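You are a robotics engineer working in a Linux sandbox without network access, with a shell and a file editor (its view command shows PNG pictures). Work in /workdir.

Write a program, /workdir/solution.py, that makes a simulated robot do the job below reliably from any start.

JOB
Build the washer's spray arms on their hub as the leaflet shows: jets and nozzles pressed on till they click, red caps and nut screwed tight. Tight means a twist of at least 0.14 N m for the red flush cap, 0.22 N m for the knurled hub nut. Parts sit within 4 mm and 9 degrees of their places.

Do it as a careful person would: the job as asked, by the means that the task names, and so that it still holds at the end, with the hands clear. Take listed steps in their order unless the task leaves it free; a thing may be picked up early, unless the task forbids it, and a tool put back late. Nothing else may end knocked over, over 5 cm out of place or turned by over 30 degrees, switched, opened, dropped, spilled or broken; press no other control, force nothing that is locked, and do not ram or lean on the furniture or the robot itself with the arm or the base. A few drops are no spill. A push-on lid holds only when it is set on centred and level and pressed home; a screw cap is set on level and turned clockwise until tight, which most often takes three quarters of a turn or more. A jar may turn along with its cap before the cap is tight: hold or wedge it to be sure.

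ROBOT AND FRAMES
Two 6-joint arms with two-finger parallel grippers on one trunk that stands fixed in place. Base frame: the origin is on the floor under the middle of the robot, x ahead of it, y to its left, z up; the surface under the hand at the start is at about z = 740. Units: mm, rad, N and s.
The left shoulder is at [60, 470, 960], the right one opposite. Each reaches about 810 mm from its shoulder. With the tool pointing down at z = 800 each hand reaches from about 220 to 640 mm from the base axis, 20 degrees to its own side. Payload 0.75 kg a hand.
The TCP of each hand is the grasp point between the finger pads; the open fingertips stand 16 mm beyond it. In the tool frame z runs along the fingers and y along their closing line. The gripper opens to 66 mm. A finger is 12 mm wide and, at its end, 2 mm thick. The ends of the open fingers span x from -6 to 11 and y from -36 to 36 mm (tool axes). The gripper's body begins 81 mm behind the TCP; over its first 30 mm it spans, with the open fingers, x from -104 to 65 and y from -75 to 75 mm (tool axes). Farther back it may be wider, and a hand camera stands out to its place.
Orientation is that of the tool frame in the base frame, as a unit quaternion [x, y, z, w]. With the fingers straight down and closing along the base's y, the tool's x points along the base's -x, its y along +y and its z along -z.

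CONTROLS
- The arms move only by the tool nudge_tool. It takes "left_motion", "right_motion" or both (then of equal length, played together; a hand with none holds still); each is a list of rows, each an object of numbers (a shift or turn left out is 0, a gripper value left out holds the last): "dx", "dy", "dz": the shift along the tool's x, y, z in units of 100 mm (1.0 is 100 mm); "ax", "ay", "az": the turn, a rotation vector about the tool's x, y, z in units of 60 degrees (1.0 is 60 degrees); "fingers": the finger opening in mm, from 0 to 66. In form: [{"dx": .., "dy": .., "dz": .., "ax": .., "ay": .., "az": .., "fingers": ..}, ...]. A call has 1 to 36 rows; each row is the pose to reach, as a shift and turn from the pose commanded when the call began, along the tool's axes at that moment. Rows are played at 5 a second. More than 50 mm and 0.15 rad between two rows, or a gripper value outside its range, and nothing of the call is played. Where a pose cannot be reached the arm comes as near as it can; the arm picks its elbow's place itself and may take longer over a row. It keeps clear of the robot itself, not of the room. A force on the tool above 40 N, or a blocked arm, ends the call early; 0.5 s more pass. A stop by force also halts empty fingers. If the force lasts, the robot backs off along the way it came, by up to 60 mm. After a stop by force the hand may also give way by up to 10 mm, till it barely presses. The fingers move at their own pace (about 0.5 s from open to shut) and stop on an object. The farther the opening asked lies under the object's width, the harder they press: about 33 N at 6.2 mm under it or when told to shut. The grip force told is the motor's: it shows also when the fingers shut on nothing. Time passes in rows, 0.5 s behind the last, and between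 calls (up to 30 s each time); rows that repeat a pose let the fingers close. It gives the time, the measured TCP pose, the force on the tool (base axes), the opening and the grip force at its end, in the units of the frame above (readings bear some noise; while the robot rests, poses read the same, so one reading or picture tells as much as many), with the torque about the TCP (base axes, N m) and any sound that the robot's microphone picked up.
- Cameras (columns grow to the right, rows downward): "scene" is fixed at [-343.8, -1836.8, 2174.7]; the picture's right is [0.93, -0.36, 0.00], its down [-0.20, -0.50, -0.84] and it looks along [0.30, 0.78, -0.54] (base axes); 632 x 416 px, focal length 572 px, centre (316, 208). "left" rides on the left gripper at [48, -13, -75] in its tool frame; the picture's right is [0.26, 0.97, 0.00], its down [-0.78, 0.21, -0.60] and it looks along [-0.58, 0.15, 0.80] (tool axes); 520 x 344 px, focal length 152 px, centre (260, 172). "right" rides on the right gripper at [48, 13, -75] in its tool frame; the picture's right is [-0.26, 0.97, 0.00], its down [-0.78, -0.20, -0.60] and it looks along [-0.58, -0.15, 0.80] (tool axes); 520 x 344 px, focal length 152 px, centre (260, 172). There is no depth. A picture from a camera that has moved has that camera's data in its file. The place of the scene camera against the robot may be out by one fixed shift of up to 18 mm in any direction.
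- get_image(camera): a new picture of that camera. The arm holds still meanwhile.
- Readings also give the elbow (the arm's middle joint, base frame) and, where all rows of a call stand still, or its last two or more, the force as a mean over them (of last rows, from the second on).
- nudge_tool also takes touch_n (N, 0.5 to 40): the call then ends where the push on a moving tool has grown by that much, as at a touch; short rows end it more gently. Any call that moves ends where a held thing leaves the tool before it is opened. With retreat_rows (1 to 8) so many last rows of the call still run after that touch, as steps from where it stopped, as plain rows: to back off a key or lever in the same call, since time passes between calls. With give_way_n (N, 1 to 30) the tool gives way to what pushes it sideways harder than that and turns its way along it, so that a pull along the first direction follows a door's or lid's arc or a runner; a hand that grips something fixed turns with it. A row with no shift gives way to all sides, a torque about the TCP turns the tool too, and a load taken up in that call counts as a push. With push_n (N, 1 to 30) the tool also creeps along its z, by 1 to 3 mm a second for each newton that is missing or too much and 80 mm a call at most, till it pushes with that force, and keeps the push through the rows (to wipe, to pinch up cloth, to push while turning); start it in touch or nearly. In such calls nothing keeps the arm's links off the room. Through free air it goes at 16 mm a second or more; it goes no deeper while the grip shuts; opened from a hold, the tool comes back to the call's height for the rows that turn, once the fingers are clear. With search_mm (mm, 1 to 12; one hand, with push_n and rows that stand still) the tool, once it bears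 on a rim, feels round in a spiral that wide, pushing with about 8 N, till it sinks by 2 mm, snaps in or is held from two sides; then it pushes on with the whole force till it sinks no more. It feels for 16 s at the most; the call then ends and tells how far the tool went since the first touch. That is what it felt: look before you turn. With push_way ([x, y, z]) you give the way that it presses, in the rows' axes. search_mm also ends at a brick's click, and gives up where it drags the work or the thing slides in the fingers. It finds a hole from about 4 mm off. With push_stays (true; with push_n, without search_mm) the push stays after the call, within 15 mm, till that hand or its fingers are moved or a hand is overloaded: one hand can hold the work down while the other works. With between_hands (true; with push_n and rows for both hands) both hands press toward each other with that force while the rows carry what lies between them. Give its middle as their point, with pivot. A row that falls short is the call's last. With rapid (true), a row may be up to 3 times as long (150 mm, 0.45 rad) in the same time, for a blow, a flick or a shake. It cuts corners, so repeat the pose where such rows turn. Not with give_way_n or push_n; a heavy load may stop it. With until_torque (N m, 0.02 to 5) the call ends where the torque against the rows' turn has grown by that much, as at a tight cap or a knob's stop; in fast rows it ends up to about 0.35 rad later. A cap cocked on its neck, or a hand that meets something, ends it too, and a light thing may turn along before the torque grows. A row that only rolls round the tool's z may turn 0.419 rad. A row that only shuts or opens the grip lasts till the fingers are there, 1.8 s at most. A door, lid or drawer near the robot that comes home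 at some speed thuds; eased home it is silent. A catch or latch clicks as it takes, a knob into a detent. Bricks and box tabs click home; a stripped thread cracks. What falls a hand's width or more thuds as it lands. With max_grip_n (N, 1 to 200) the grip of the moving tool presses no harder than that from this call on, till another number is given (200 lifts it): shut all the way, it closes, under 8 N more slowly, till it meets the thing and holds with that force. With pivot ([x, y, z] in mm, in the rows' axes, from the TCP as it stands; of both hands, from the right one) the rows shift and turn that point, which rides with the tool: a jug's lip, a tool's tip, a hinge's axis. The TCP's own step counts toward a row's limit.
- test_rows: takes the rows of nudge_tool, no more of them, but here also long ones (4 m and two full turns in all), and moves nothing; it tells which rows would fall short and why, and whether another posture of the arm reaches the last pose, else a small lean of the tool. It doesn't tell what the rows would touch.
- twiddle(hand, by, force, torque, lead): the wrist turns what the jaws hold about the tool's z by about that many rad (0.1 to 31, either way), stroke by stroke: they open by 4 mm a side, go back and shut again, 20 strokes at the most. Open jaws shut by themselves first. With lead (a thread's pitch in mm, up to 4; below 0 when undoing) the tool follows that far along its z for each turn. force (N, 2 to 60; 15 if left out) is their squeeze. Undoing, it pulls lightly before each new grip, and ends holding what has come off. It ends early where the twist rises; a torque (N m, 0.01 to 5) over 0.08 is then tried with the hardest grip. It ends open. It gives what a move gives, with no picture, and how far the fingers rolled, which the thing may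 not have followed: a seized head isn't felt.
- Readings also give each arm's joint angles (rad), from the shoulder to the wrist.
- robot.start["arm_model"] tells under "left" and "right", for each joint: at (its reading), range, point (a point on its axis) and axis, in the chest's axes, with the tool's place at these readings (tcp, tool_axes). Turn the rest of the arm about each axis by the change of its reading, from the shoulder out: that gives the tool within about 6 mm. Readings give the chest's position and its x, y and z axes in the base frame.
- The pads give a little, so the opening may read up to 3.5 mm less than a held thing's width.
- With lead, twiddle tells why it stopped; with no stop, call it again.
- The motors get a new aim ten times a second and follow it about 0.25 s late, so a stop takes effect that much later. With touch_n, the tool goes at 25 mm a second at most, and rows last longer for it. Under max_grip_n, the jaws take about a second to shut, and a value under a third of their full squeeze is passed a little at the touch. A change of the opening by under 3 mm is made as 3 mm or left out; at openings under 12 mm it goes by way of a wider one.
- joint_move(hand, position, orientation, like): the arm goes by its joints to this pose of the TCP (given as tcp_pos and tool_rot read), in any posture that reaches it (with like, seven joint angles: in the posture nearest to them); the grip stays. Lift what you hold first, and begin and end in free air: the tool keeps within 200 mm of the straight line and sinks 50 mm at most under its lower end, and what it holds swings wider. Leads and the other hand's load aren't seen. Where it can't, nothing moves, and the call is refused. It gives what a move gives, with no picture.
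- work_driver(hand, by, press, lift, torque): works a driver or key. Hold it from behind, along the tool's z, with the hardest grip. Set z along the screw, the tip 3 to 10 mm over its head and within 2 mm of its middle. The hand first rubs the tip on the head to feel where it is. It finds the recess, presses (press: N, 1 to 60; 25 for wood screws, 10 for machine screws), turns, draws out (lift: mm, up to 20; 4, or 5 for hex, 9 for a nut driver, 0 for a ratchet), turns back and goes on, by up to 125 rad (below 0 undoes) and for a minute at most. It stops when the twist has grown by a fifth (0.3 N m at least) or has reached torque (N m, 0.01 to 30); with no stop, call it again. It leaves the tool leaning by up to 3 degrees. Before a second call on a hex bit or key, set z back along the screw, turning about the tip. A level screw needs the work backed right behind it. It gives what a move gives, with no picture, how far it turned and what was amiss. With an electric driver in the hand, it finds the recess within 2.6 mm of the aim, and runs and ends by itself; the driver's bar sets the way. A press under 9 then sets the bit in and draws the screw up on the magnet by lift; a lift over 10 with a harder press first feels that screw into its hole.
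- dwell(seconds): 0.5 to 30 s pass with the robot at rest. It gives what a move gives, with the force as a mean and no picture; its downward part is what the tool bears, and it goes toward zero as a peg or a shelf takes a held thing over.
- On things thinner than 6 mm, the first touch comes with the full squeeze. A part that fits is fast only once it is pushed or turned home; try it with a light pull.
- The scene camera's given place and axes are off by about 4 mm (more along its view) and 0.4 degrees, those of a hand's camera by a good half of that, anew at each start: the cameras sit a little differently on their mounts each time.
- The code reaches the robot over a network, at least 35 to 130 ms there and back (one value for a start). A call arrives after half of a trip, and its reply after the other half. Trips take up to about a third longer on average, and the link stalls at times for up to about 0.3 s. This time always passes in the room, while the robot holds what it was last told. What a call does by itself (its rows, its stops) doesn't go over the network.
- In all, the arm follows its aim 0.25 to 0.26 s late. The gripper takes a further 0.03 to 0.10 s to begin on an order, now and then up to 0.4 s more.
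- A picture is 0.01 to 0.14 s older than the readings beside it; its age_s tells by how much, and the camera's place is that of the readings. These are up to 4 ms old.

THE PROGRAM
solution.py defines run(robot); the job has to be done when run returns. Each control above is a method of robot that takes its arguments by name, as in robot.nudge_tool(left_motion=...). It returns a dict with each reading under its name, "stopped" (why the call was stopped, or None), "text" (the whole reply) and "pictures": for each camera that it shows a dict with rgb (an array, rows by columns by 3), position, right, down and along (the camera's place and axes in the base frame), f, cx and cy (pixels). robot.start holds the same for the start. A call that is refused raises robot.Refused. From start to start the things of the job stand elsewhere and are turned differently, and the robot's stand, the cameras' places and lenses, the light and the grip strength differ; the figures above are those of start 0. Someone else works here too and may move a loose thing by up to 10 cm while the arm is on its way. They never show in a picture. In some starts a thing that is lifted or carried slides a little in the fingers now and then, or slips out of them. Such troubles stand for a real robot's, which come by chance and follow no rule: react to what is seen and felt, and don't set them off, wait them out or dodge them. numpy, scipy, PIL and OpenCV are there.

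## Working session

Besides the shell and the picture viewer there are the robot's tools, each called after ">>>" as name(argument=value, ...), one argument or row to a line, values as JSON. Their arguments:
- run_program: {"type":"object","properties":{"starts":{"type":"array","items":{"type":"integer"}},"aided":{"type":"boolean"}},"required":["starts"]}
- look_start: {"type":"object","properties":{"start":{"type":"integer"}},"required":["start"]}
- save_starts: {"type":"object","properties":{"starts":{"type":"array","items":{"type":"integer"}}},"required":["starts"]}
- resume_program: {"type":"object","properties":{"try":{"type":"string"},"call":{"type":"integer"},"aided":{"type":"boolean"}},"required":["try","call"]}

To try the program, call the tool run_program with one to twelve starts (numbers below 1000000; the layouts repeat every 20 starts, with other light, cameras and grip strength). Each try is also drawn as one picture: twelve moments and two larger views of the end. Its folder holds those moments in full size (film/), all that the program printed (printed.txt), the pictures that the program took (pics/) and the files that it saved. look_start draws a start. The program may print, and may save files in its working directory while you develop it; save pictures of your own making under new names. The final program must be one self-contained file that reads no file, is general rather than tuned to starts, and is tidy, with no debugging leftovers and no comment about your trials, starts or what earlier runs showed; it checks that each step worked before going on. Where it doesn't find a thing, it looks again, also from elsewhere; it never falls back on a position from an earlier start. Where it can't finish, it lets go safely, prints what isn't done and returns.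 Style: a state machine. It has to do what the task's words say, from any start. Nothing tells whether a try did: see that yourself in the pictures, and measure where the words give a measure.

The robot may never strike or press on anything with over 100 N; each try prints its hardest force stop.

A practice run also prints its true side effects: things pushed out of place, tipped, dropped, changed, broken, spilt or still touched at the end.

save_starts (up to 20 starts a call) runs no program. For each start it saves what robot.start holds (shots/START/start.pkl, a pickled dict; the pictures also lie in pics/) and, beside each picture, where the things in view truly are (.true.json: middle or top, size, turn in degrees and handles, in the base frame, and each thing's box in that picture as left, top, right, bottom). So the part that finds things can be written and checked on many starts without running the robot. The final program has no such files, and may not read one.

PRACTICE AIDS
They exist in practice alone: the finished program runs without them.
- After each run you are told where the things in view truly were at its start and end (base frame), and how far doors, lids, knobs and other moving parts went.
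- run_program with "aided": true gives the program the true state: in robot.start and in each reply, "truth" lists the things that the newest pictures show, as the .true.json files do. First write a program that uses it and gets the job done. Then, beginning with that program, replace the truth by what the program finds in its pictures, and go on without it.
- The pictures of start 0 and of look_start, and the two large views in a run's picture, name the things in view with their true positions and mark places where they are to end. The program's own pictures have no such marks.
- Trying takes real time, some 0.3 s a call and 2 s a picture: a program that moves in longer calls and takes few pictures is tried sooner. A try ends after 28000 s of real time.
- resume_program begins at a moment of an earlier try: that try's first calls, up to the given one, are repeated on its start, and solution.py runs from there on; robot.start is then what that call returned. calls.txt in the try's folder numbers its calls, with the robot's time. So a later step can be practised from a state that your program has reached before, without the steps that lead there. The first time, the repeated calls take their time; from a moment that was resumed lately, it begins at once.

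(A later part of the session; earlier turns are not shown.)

```bash
cd /workdir && wc -l src/*.py && cat src/g_job.py | sed -n 1,420p
```

```text
   130 src/a_kin.py
   205 src/b_hand.py
   196 src/c_parts.py
   267 src/d_view.py
   258 src/e_survey.py
   214 src/f_plan.py
   883 src/g_job.py
    13 src/t_noise.py
    10 src/t_survey.py
    59 src/x_rec.py
  2235 total


# ---------------------------------------------------------------- the job

# Poses of the left hand (x, y, z, heading, tilt) that show its half of the bench, and swings and tilts that show the hub.
BENCH_POSES = ((330, 120, 960, -60, 0), (400, 60, 940, -30, 20), (380, -40, 930, -80, 30), (470, 160, 960, -70, 5),
               (560, 110, 930, -25, 35), (430, 180, 920, 5, 45), (570, 300, 950, -60, 10), (620, 450, 940, 10, 15),
               (450, 360, 960, 40, 0), (450, 560, 960, -10, -10), (310, 480, 960, 30, -5), (300, 280, 950, -20, -15))
HUB_POSES = ((0, 15), (-40, 35), (0, 50), (50, 35), (30, 10))
# Where a part feels for the shaft, in mm from the place that is seen, and how much wider it does so, landing by landing.
SEARCH_STEPS = np.array([(0, 0)] + [(r * math.cos(a), r * math.sin(a)) for r, count in ((1.9, 6), (3.6, 11))
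                                    for a in np.arange(count) * 2 * math.pi / count])
SEARCH_WIDTHS = (1.0, 1.5, 1.25, 0.75)
# Where a part is aimed at its peg, landing by landing: mm ahead and to the left of the place that is seen.
AIMS = [(0, 0), (0, 0), (-1.3, 0), (1.3, 0), (0, 1.3), (0, -1.3), (0, 0), (-1.5, 1.5), (1.5, -1.5), (-1.5, -1.5), (1.5, 1.5)]
ATTEMPTS = 15                                               # setbacks at one seat
ASTRAY = 110.0                                              # mm by which a part may be off the work area
PIECE = rad(16)                                             # of a turning stroke, between two readings of the twist
PROUD = {JET: 1.0, NOZZLE: 5.0, CAP: 2.5, NUT: 7.5}         # mm above its seat, before it is pressed or screwed
RIM = {JET: 5.2, NOZZLE: 11.2, CAP: 5.6}                    # mm above its seat, from where on it may stand on the rim
PITCH = {CAP: 0.85, NUT: 1.25}                              # mm a turn
HOME = 2.8                                                  # mm above its seat, up to which a part counts as home
LEAN = rad(5)                                               # up to which a part counts as upright
SKEW = rad(0.8)                                             # up to which an arm counts as straight
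PLAY = {WASH_ARM: 0.05, RINSE_ARM: 0.12}                    # rad by which an arm tips on the shaft


class Seat:
    """A place in the assembly: on the hub, or along the arm that sits in the seat host."""

    def __init__(self, kind, height, entry, host=None, offset=0.0, turn=0.0):
        self.kind, self.height, self.entry = kind, height, entry
        self.host, self.offset, self.turn = host, offset, turn
        self.part, self.done, self.failures = None, False, 0
        self.landings, self.squarings, self.turned, self.shunned = 0, 0, 0.0, set()

    def on(self, carrier):
        return Thing(self.kind, carrier.at([self.offset, 0, self.height]), carrier.yaw + self.turn)


def leaflet():
    """The seats in the order in which the leaflet fills them."""
    wash, rinse = Seat(WASH_ARM, 39, SHAFT_TOP, turn=math.pi / 2), Seat(RINSE_ARM, 89, SHAFT_TOP)
    return [Seat(RING, 30, SHAFT_TOP), wash, *[Seat(JET, 24, 33, wash, x) for x in JET_PEGS],
            *[Seat(CAP, 24, 33, wash, x) for x in CAP_STUDS], Seat(SPACER, 63, SHAFT_TOP), rinse,
            *[Seat(NOZZLE, 16, 24, rinse, x) for x in NOZZLE_PEGS], Seat(RING, 105, SHAFT_TOP), Seat(NUT, 114, STUD_TOP)]


class Job:
    """The state machine. Each state is a method that returns the next state, or None at the end."""

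    def __init__(self, robot):
        self.robot = robot
        self.hands = [Hand(robot, "left"), Hand(robot, "right")]
        self.cameras = {hand: Camera(hand) for hand in self.hands}
        self.hand = self.hands[0]
        self.seats = leaflet()
        self.seat = self.seats[0]
        self.hub, self.loose = None, []
        self.part = self.move = self.hold = None
        self.local = self.place = self.posture = None
        self.reviewed, self.aligned = True, False

    def run(self):
        state = self.survey
        while state:
            try:
                state = state()
            except (Setback, self.robot.Refused) as trouble:
                print(f"{self.seat.kind.name}: {trouble}")
                self.seat.failures += 1
                state = None if state == self.finish else self.finish if self.seat.failures > ATTEMPTS + 4 else self.recover
        self.report()

    # ------------------------------------------------------------ what is where

    def carrier(self, seat):
        return seat.host.part if seat.host else self.hub

    def straight_place(self, seat):
        return seat.on(seat.host.on(self.hub) if seat.host else self.hub)

    def measure(self, views, host):
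        """The hub, or the arm in the seat host, as pictures taken near it show it."""
        if host:
            return measure_carrier(views, host.part, [seat for seat in self.seats if seat.done and seat.host is host])
        hub = measure_carrier(views, self.hub, [])
        for arm in [seat for seat in self.seats if seat.done and seat.kind.long][-1:]:
            hub.p[:2] = (hub.p[:2] + self.measure(views, arm).p[:2]) / 2
        return hub

    def mounted(self):
        return [seat.part for seat in self.seats if seat.part]

    def obstacles(self, without=None):
        """The blocks that a hand has to keep clear of, to take the part without: other parts, the hub,
        the robot's own stand, and wherever the leaflet may be."""
        stand = [(0, 0, 1, 0, 185, 650, 0, 840)]
        if self.hub is None:
            return np.array(stand + [(600, 0, 1, 0, 400, 800, 0, TABLE + STUD_TOP)], float)
        x, y = self.hub.p[:2]
        card = np.array([(x + 335 + 35 * step, y, 1, 0, 100, 300, 0, TABLE + 60 + 72 * step) for step in range(4)])
        if without:
            card = card[gaps(without.p[None], card)[0][0] > 45]
        things = [thing for thing in [self.hub] + self.loose + self.mounted() if thing is not without]
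        return np.vstack([blocks_of(things), card, stand])

    # ------------------------------------------------------------ getting about

    def shortfall(self, tcp, R):
        """How much higher the working hand, with what it holds, has to be to pass a pose safely."""
        points = hand_points(66)[::3]
        if self.hold:
            points = np.vstack([points, self.hold.kind.underside @ self.hold.R.T + self.hold.p])
        points = points @ R.T + tcp
        level, upright = gaps(points, self.obstacles(self.part if self.hold else None))
        return max(0.0, TABLE + 35 - points[:, 2].min(), (22 - upright - 3 * np.maximum(level - 35, 0)).max())

    def go(self, p, R, **options):
        """Takes the working hand to a pose, no higher over the bench than it has to."""
        self.hand.travel(self.hand.within_reach(p, R), R, self.shortfall, **options)

    def back_off(self):
        """Draws the working hand straight up into free air."""
        hand = self.hand
        path = hand.rise(hand.q, max(self.shortfall(*hand.pose()), 15))
        hand.goal = hand.pose(path[-1])
        hand.drive(path, free=False)
        hand.anchor()

    def park(self):
        self.go(np.array([300.0, 520.0 * self.hand.side, 1000.0]), tool_axes(0, 0))

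    def use(self, hand):
        if hand is not self.hand:
            self.park()
            self.hand = hand

    def shoot(self):
        return self.cameras[self.hand].shoot()

    def carry(self, p, heading, **options):
        self.hand.line(*self.hold.tool_pose(p, heading), **options)

    def held_at(self):
        return self.hold.part_pose(*self.hand.pose())[0]

    def let_go(self):
        """Opens the fingers and draws them up past the part."""
        hold, self.hold = self.hold, None
        self.hand.relax(rest=0)
        self.hand.set_fingers(hold.kind.jaws)
        p, R = self.hand.goal
        self.hand.line(self.hand.within_reach(p + hold.way_out(R) * (hold.kind.height + 12), R), step=8)

    # ------------------------------------------------------------ states

    def look_from(self, hand, poses):
        """Pictures from some poses, each tipped a little where the wrist would be straight."""
        self.use(hand)
        views = []
        for p, axes in poses:
            for R in (axes, axes @ rot_y(0.2), axes @ rot_y(-0.2)):
                q = hand.angles(hand.within_reach(p, R), R)
                if q is not None and abs(q[4]) > 0.15:
                    self.go(p, R, fingers=66, rest=2)
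                    views.append(self.shoot())
                    break
        return views

    def pose_to_see(self, hand, p, swing, tilt, distance):
        """A pose from which the hand's camera has a place in plain view, short of the fingers."""
        heading = hand.azimuth(p) + rad(swing)
        R = tool_axes(heading, rad(tilt))
        tcp = p - distance * tool_axes(heading, rad(tilt + 8))[:, 2] - R @ self.cameras[hand].mount
        return np.r_[tcp[:2], max(tcp[2], TABLE + STUD_TOP + 45)], R

    def view_bench(self):
        """Pictures of the whole bench from both hands, turned a little further at each attempt."""
        turn = 12 * ((self.seat.failures + 1) % 3 - 1)
        return [view for hand in sorted(self.hands, key=lambda hand: hand is not self.hand) for view in self.look_from(
            hand, [(np.array([x, y * hand.side, z], float), tool_axes(rad(heading + turn) * hand.side, rad(tilt)))
                   for x, y, z, heading, tilt in BENCH_POSES])]

    def survey(self):
        """Looks the bench over with both hands, calibrates them and lists the parts."""
        for self.hand in self.hands:
            self.hand.anchor()
            self.park()
        views = self.view_bench()
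        for camera in self.cameras.values():
            own = [view for view in views if view.camera is camera]
            camera.learn_white(own)
            camera.learn_mount(own[:6])
        middle = find_hub(views)[0].p
        for hand in self.hands:
            views += self.look_from(hand, [self.pose_to_see(hand, middle, swing * hand.side, tilt, 270) for swing, tilt in HUB_POSES])
        self.hub = calibrate(self.hands, views)
        for hand in self.hands:
            hand.goal = hand.pose()
        self.loose = take_stock(views, self.hub, [], [seat.kind for seat in self.seats])
        return self.choose

    def choose(self):
        """Picks the next seat, a part for it and a way to bring it there."""
        self.seat = seat = next((seat for seat in self.seats if not seat.done), None)
        if seat is None:
            self.seat = self.seats[-1]
            return self.finish if self.aligned else self.align
        if seat.failures >= ATTEMPTS:
            return self.finish
        self.part = seat.part
        if seat.part:
            return self.search
        if seat.kind is not NOZZLE and not self.reviewed:
            return self.review
        if seat.kind.long and self.clear_the_way():
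            return self.fetch
        parts = [part for part in self.loose if part.kind is seat.kind]
        if not parts:
            raise Setback("none is in sight")
        lift = max(seat.entry + 20 - seat.height, 30)
        goal = Options(self.hands, seat.on(self.carrier(seat)), self.obstacles(), lift)
        goal.ways = {way: (1.5 * cost + 2 * (way in seat.shunned), heading) for way, (cost, heading) in goal.ways.items()}
        picks = {part: Options(self.hands, part, self.obstacles(part)) for part in parts}
        moves = {part: picks[part].move_to(goal) for part in parts}
        self.part = min(parts, key=lambda part: (moves[part].cost, picks[part].cost()))
        self.move = moves[self.part]
        if self.move.cost > 5 + goal.cost():
            self.move = cheapest([self.move, self.by_way_of_bench(picks[self.part], goal)])
        if self.move.cost == math.inf and self.make_room(goal):
            seat.failures += 1
            return self.fetch
        if seat.kind.long and (self.move.cost == math.inf or room_around(self.part, [self.hub] + self.mounted()) < 2):
            return self.draw_out
        if self.move.cost == math.inf:
            raise Setback("no hand can bring it to its place")
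        return self.fetch

    def fits_on_bench(self, place):
        """Whether a part lies safely there; only the end of an arm may stand out over the bench's near edge."""
        x, y = (place.at(place.kind.underside) - self.hub.p)[:, :2].T
        return x.mean() > 30 - FRONT and x.min() + self.hub.p[0] > 205 and x.max() < 220 and abs(y).max() < 500

    def free_places(self, part):
        """Places on the bench with room for a part, also once both arms are on the hub."""
        others = [thing for thing in [self.hub] + self.loose if thing is not part]
        arms = [self.straight_place(seat) for seat in self.seats if seat.kind.long and seat.kind is not part.kind]
        places = []
        for x, y in itertools.product(np.arange(-185, 130, 35), np.arange(-400, 401, 40)):
            for yaw in np.arange(0, math.pi, rad(15)) if part.kind.long else [0.0]:
                place = Thing(part.kind, self.hub.at([x, y, 0]), yaw)
                if self.fits_on_bench(place) and norm(place.p - part.p) > 30:
                    above = self.mounted() if part.kind.long else arms
                    place.match = min(room_around(place, others), room_around(place, above), 45)
                    if place.match > 14:
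                        places.append(place)
        return places

    def by_way_of_bench(self, pick, goal=None):
        """A move that puts a part down where it is easy to take, for goal if one is given."""
        takers = [hand for (hand, _), (cost, _) in (goal or pick).ways.items() if cost < (goal or pick).cost() + 2]
        givers = [hand for (hand, _), (cost, _) in pick.ways.items() if cost < pick.cost() + 2]

        def unhandiness(place):
            reach = [min(self.wrist_reach(hand, place) for hand in hands) for hands in (givers, takers)]
            return max(*reach, 430) - 2 * place.match

        moves = []
        for place in sorted(self.free_places(pick.place), key=unhandiness)[:120] if givers and takers else []:
            if len(moves) >= (24 if place.kind.long else 6) and cheapest(moves).cost < math.inf:
                break
            there = Options(self.hands, place, self.obstacles(pick.place))
            move = pick.move_to(there)
            moves.append(move._replace(cost=move.cost + 4 + (there.move_to(goal).cost if goal else there.cost())))
        return cheapest(moves)

    @staticmethod
    def wrist_reach(hand, place):
        """How far from the shoulder the wrist is when the hand, somewhat tilted, takes a part."""
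        away = (place.p - shoulder(hand.side))[:2]
        if not place.kind.long:
            return norm(away) - 110
        return min(norm(away + sign * 110 * place.R[:2, 0]) for sign in (1, -1))

    def clear_the_way(self):
        """Plans to move a loose part that would be hard to reach once the next arm is on the hub and fitted out."""
        arm = [self.straight_place(seat) for seat in self.seats if self.seat in (seat, seat.host)]
        for part in self.loose:
            if part.kind is not self.seat.kind and room_around(part, arm) < 90:
                blocks = np.vstack([self.obstacles(part), blocks_of(arm) + [0, 0, 0, 0, 0, 0, 3, 0]])
                if room_around(part, arm) < 8 or Options(self.hands, part, blocks).cost() > 8:
                    self.part, self.move = part, self.by_way_of_bench(Options(self.hands, part, self.obstacles(part)))
                    if self.move.cost < math.inf:
                        return True
        return False

    def imagined(self, loose):
        """The job as it would stand with other things on the bench."""
        job = copy.copy(self)
        job.loose = loose
        return job

    def make_room(self, goal):
        """Plans to move a small part that hems in the chosen one, or lies where that has to change hands."""
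        wanted = self.part
        small = [part for part in self.loose if part is not wanted and not part.kind.long]
        cleared = self.imagined([part for part in self.loose if part not in small])
        pick = Options(self.hands, wanted, cleared.obstacles(wanted))
        ideal = cheapest([pick.move_to(goal), cleared.by_way_of_bench(pick, goal)])
        if ideal.cost == math.inf:
            return False
        spot = ideal.place if ideal.hold.cost(wanted.p, ideal.pick_heading, self.obstacles(wanted), 30) < math.inf else wanted
        for part in sorted(small, key=lambda part: room_around(part, [spot]) + 0.2 * norm(part.p - spot.p))[:3]:
            move = self.imagined(self.loose + [spot]).by_way_of_bench(Options(self.hands, part, self.obstacles(part)))
            if move.cost < math.inf:
                self.part, self.move = part, move
                return True
        return False

    def end_grip(self, arm, blocks):
        """The cost, hold and heading of the best grip near an end of an arm, and the way from its middle to there."""
        lever = arm.R[:, 0] * (arm.kind.length / 2 - 45)
        plans = [(cost + (hand is not self.hand), Hold(hand, arm.kind, tilt), heading, end) for end in (lever, -lever)
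                 for (hand, tilt), (cost, heading) in Options(self.hands, Thing(arm.kind, arm.p + end, arm.yaw), blocks).ways.items()]
        return min(plans, key=lambda plan: plan[0], default=(math.inf, None, 0.0, lever))

    def draw_out(self):
        """Slides an arm that cannot be lifted where it lies by one end: away from the assembly, past the loose parts."""
        part, blocks = self.part, self.obstacles(self.part)
        others = [thing for thing in self.loose if thing is not part]
        self.seat.failures += 1
        cost, hold, heading, end = self.end_grip(part, blocks)
        if cost == math.inf:
            raise Setback("no hand can take hold of it")

        def merit(shift):
            steps = [Thing(part.kind, part.p + shift * share, part.yaw) for share in (0.3, 0.6, 1)]
            free = self.fits_on_bench(steps[-1]) and all(hold.cost(step.p + end, heading, blocks, 30) < math.inf for step in steps)
            return free, sum(min(room_around(step, [self.hub] + self.mounted()), 50) + 2 * min(room_around(step, others), 5)
                             - 0.1 * abs(self.wrist_reach(hold.hand, step) - 330) for step in steps)

        shift = max((rot_z(rad(way)) @ [by, 0, 0] for way in range(0, 360, 20) for by in (0, 35, 70)), key=merit)
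        self.use(hold.hand)
        self.go(*hold.tool_pose(part.p + end + UP * 30, heading), fingers=part.kind.jaws, rest=2)
        self.hand.line(*hold.tool_pose(part.p + end, heading), step=6)
        self.hand.set_fingers(0, 4)
        self.hand.line(self.hand.goal[0] + shift + UP * 2, free=False)
        self.hold, part.p = hold, part.p + shift
        self.let_go()
        return self.search

    def fetch(self):
        """Looks at the part from two heights, takes it and lifts it."""
        part, hold, hand = self.part, self.move.hold, self.move.hold.hand
        kind, planned = part.kind, Thing(part.kind, part.p, part.yaw)
        self.use(hand)

        def pose(height):
            turned = wrap(part.yaw - planned.yaw, math.pi) if kind.long else 0.0
            return hold.tool_pose(part.p + UP * height, self.move.pick_heading + turned)

        self.go(*pose(kind.height + 55), fingers=kind.jaws, rest=2)
        views = [self.shoot()]
        if not sight(views, part):
            raise Setback(f"the {kind.name} is not where it was")
        if norm(part.p - planned.p) > 8 or abs(wrap(part.yaw - planned.yaw)) > 0.1:
            return self.choose
        hand.line(*pose(kind.height + 14), rest=2)
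        views.append(self.shoot())
        if not sight(views, part):
            raise Setback(f"the {kind.name} is not where it was")
        self.pick(hold, *pose(0))
        return self.put_down if self.move.place.p[2] < TABLE + 5 else self.line_up

    def pick(self, hold, tcp, R):
        """Comes down to a pose, shuts the fingers on the part and lifts it a little."""
        hand = self.hand
        hand.line(tcp + UP * 5, R, step=6)
        hand.line(tcp, R, step=3)
        hand.settle(1.6)
        self.grip(hold, self.part.p)
        hand.line(hand.goal[0] + UP * 15, step=5, rest=0)

    def grip(self, hold, p):
        """Shuts the fingers on a part that stands at p."""
        hand, kind = hold.hand, hold.kind
        hand.set_fingers(0, 4)
        if not kind.width - 4 < hand.opening < kind.width + hold.slack:
            raise Setback(f"the fingers shut to {hand.opening:.0f} mm")
        tcp, R = hand.pose()
        hold.p = R.T @ (p - tcp) * [1, 0, 1]
        hold.taken = hold.p, hold.R
        self.hold, hand.heard = hold, ""
        hand.relax(rest=0)

    def holds_on(self):
        return self.hold is not None and self.hand.opening > self.hold.kind.width - 6

    def look_at_load(self):
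        """Takes a picture, reads from it how the part sits in the fingers, and blanks the part out."""
        if not self.holds_on():
            raise Setback("it has left the fingers")
        view, hold = self.shoot(), self.hold
        tcp, R = view.tool
        taken, upright = tcp + R @ hold.taken[0], R @ hold.taken[1]
        axes = block_diag(upright, R)
        doubt = axes @ np.diag(np.array([1.2, 1.2, 1.1, 0.015, 0.05, 0.015]) ** 2) @ axes.T
        fits = []
        for slid in (0, 4, -4, 8, -8, 12, 16):
            part = Thing(hold.kind, taken - UP * slid)
            part.R = upright
            adjust([view], [part], (6, 4, 3, 2, 1.5), [doubt], [WOBBLE * 1e-4])
            fits.append((part.match - 0.1 * (slid != 0) - 0.01 * norm(part.p - taken + UP * slid) ** 2, part))
            if fits[-1][0] > 0.8:
                break
        part = max(fits, key=lambda fit: fit[0])[1]
        hold.seen = part.match > (0.4 if hold.kind.long else 0.45)
        if hold.seen:
            hold.p, hold.R = R.T @ (part.p - tcp), R.T @ part.R
```

```bash
cd /workdir && cat src/f_plan.py
```

```text
# ---------------------------------------------------------------- choosing grips

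STRETCHED = rad(52)     # the tilt of the farthest reach, at which a part is taken by the fingers' very ends
TILTS = [rad(t) for t in (0, 12, 24, 35, 44, 50, 55)] + [STRETCHED]
SWINGS = [rad(s) for s in (0, 15, -15, 30, -30, 45, -45, 60, -60, 80, -80, 100, -100, 125, -125, 150, -150)]
FINGERTIP = np.array([3.8, 0.0, 12.8])


def grid(xs, ys, zs):
    return np.array(list(itertools.product(xs, ys, zs)), float)


def finger_points():
    """Points on one finger; y counts from its inner face."""
    sections = []
    for z in (16, 10, 3, -5, -14, -24, -35, -47, -60):
        back, front, outer = (np.interp(-z, (-16, 0, 20, 38, 62), sizes) for sizes in (
            (-1, -6, -14, -28, -28), (8.6, 11, 16, 28, 28), (2.5, 9.5, 18, 27, 30)))
        sections.append(grid(np.linspace(back, front, 3 if z > -10 else 5), np.linspace(0, outer, 2 if z > -10 else 3), [z]))
    return np.vstack(sections)


FINGER = finger_points()
GRIPPER = np.vstack([
    grid((-20, -7, 7, 20), np.linspace(-76, 76, 13), [-73]), grid((-20, 20), np.linspace(-76, 76, 13), [-96]),
    *[grid([x], (-24, -12, 0, 12, 24), [z]) for x, z in ((33, -85), (45, -75), (55, -69), (66, -79), (52, -92))],
    grid(np.linspace(-115, -35, 6), (-30, -15, 0, 15, 30), [-95]),
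    grid([25], (-35, -18, 0, 18, 35), np.linspace(-110, -240, 9))])


@functools.lru_cache(maxsize=None)
def hand_points(opening):
    finger = FINGER + [0, opening / 2, 0]
    return np.vstack([finger, finger * [1, -1, 1], GRIPPER])


def clearance(points, blocks):
    """How far points stay from blocks, room overhead counting threefold."""
    level, upright = gaps(points, blocks)
    return np.hypot(np.maximum(level, 0), 3 * np.maximum(upright, 0)).min(initial=99)


class Hold:
    """How a part sits in a hand: its place and its axes in the tool frame."""
    slack = 1.5         # mm by which the shut fingers may stay wider than the part

    def __init__(self, hand, kind, tilt):
        self.hand, self.kind, self.tilt = hand, kind, tilt
        R = tool_axes(0, tilt)
        lowest = 16 * math.cos(tilt) + max(8.6 * math.sin(tilt), -math.sin(tilt))
        self.p, self.R = R.T @ [(R @ PAD)[0] + 4 * (tilt == STRETCHED), 0, -kind.grip_height - lowest], R.T
        self.room = clearance((GRIPPER - self.p) @ self.R, Thing(kind, np.zeros(3)).blocks())
        self.taken, self.seen, self.strained = (self.p, self.R), True, False

    def tool_pose(self, p, heading):
        """Where the tool is when the part stands upright at p."""
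        R = rot_z(heading) @ self.R.T
        return p - R @ self.p, R

    def part_pose(self, p, R):
        return p + R @ self.p, R @ self.R

    def way_out(self, R):
        """The way in which the opened fingers leave the part."""
        return UP

    def sound(self):
        """Whether the part is still held as it was meant to be."""
        tips = (np.array([(8.6, 0, 16), (-1, 0, 16)]) - self.p) @ self.R
        turned = norm(to_rotvec(tool_axes(0, self.tilt) @ self.R))
        return self.seen and turned < 0.17 and 1 < tips[:, 2].min() < self.kind.grip_height + 4.5

    def cost(self, p, heading, blocks, lift):
        """How awkward it is to have the part at p, coming straight down from lift above it."""
        tcp, R = self.tool_pose(p, heading)
        low = self.hand.angles(tcp, R)
        high = low if low is None else self.hand.angles(tcp + UP * lift, R, low[3])
        least_bend = 0.52 if p[2] < TABLE + 5 else 0.68
        if high is None or min(low[2], high[2]) < least_bend or low[4] * high[4] < 0 or min(abs(low[4]), abs(high[4])) < 0.2:
            return math.inf
        room = min(self.room, clearance(hand_points(self.kind.jaws) @ R.T + tcp, blocks))
        if room < 3:
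            return math.inf
        looking = self.hand.angles(tcp + UP * (lift + 50), R, high[3])
        wrist_flips = looking is not None and (looking[4] * np.sign(low[4]) < 0.15 or abs(looking[3]) > 1.5)
        return (5 * wrist_flips + (max(0, 16 - room) / 5) ** 2 + (wrap(heading - self.hand.azimuth(p)) / 1.2) ** 2
                + (max(0, 0.95 - high[2], high[2] - 2.45) / 0.18) ** 2 + (max(0, 0.5 - abs(low[4])) / 0.25) ** 2
                + (max(0, low[1] - 1.18) / 0.015) ** 2 + (low[3] / 1.5) ** 2 + (self.tilt / 0.7) ** 2 + 12 * (self.tilt == STRETCHED))

    def best_heading(self, place, blocks, lift=30.0, sweep=0.0):
        """Cost and heading of the best way to have the part at a place, and to turn it clockwise by sweep."""
        blocks = blocks[gaps(place.p[None], blocks)[0][0] < 260]
        azimuth = self.hand.azimuth(place.p)
        headings = (place.yaw, place.yaw + math.pi) if self.kind.long else [azimuth + swing for swing in SWINGS]
        best = math.inf, azimuth
        for heading in headings:
            cost = 0.0
            for turned in np.linspace(0, sweep, math.ceil(sweep / 0.4) + 1):
                cost = max(cost, self.cost(place.p, heading - turned, blocks, lift))
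                if cost >= best[0]:
                    break
            best = min(best, (cost, heading))
        return best


class Pinch(Hold):
    """A hold on the very middle of a round part that has toppled by so many quarter turns toward the heading."""

    def __init__(self, hand, kind, tilt, quarters):
        super().__init__(hand, kind, tilt)
        self.p = FINGERTIP - self.R[:, 2] * kind.middle_height(quarters)
        self.quarters, self.seen = quarters, False


class Scoop(Hold):
    """The wide open jaws round a part that is next to one finger, which will sweep it to the middle."""

    def __init__(self, hand, kind, tilt, side):
        super().__init__(hand, copy.copy(kind), tilt)
        self.kind.jaws = 66
        self.p = self.p + [0, side * (29 - kind.width / 2), 0]


class Askew(Hold):
    """A hold across so wide a piece of an arm, with the hand turned by lean and the fingertips at point,
    both in the frame of the arm's place on the bench."""
    slack = 10.0

    def __init__(self, hand, kind, tilt, width, lean, point):
        super().__init__(hand, copy.copy(kind), tilt)
        self.kind.width, self.kind.jaws = width, min(width + 22, 66)
        self.R, self.seen = self.R @ lean.T, False
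        self.p = FINGERTIP - self.R @ point

    def way_out(self, R):
        return -R[:, 2]


def quarter_turn(hand, kind, quarters):
    """The holds in which a toppled part is taken and then left a quarter turn nearer to upright."""
    first, last = (rad(50), rad(-40)) if quarters < 0 else (rad(-40), rad(50))
    return Pinch(hand, kind, first, quarters), Pinch(hand, kind, last, quarters - np.sign(quarters))


class Move(NamedTuple):
    """One way to take a part from where it is to a place."""
    cost: float
    hold: Hold = None
    pick_heading: float = 0.0
    place: Thing = None
    place_heading: float = 0.0


def cheapest(moves):
    return min(moves, key=lambda move: move.cost, default=Move(math.inf))


class Options:
    """For each hand and tilt, the best way to have a part at one place."""

    def __init__(self, hands, place, blocks, lift=30.0, sweep=0.0):
        self.place, self.ways = place, {}
        for hand in hands:
            if norm((place.p - shoulder(hand.side))[:2]) < 790:
                for tilt in TILTS:
                    self.ways[hand, tilt] = Hold(hand, place.kind, tilt).best_heading(place, blocks, lift, sweep)

    def cost(self):
        return min((cost for cost, _ in self.ways.values()), default=math.inf)

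    def move_to(self, goal):
        return cheapest(Move(cost + goal.ways[key][0], Hold(key[0], self.place.kind, key[1]), heading,
                             goal.place, goal.ways[key][1]) for key, (cost, heading) in self.ways.items() if key in goal.ways)


def plan_righting(hand, kind, toppled, places, blocks):
    """A hand's ways to bring a toppled part to one of some places: a quarter turn nearer to upright, or as it lies,
    so that it can be turned from there. Yields the hold to take it in, and the move with the hold to leave it in."""
    def round_about(p):
        return [hand.azimuth(p) + swing for swing in SWINGS]

    spot, top = toppled.footing, toppled.R[:, 2]
    for sign in (1, -1):
        quarters = sign * (2 if top[2] < -0.7 else 1)
        headings = round_about(spot) if top[2] < -0.7 else [math.atan2(sign * top[1], sign * top[0])]
        for take, leave in [quarter_turn(hand, kind, quarters)] + [[Pinch(hand, kind, tilt, quarters)] * 2 for tilt in TILTS[::2]]:
            cost, heading = min((take.cost(spot, heading, blocks, 30), heading) for heading in headings)
            holds = [leave, quarter_turn(hand, kind, leave.quarters)[0]] if leave.quarters else [leave]
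            if cost < math.inf:
                yield take, cheapest(
                    Move(cost + 30 * abs(leave.quarters) + sum(hold.cost(place.p, there, blocks, 30) for hold in holds),
                         leave, heading, place, there) for place in places for there in round_about(place.p))


def plan_levelling(hand, kind, lying, places, blocks):
    """A hand's ways to lay an arm flat at one of some places, yielded as by plan_righting. One that is about upright is
    taken by its sides; any other by the faces of its upper edge, and left leaning so far that it sinks onto its underside."""
    thick = kind.pieces[0].top
    for half_turn, tilt in itertools.product((0, math.pi), TILTS[:5]):
        axes = lying.R @ rot_z(half_turn)
        roll, pitch, heading = Rotation.from_matrix(axes).as_euler("xyz")
        side = np.sign(roll) * (abs(roll) > rad(50))
        width, lean = (thick, -side * rad(40)) if side else (kind.width, 0.0)
        point = np.array([0, side * (kind.width / 2 - 13), thick / 2 + 1])
        height = (rot_x(side * math.pi / 2 + lean) @ (point + [0, side * kind.width / 2, 0]))[2]
        take = Askew(hand, kind, tilt, width, rot_y(pitch) @ rot_x(np.clip(roll - side * math.pi / 2, -0.75, 0.75)),
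                     rot_z(-heading) @ (lying.p + axes @ point - lying.footing))
        leave = Askew(hand, kind, tilt, width, rot_x(lean), UP * height)
        cost = take.cost(lying.footing, heading, blocks, 30)
        if cost < math.inf:
            yield take, cheapest(Move(cost + there - place.match / 5, leave, heading, place, there_heading)
                                 for place in places for there, there_heading in [leave.best_heading(place, blocks)])
```

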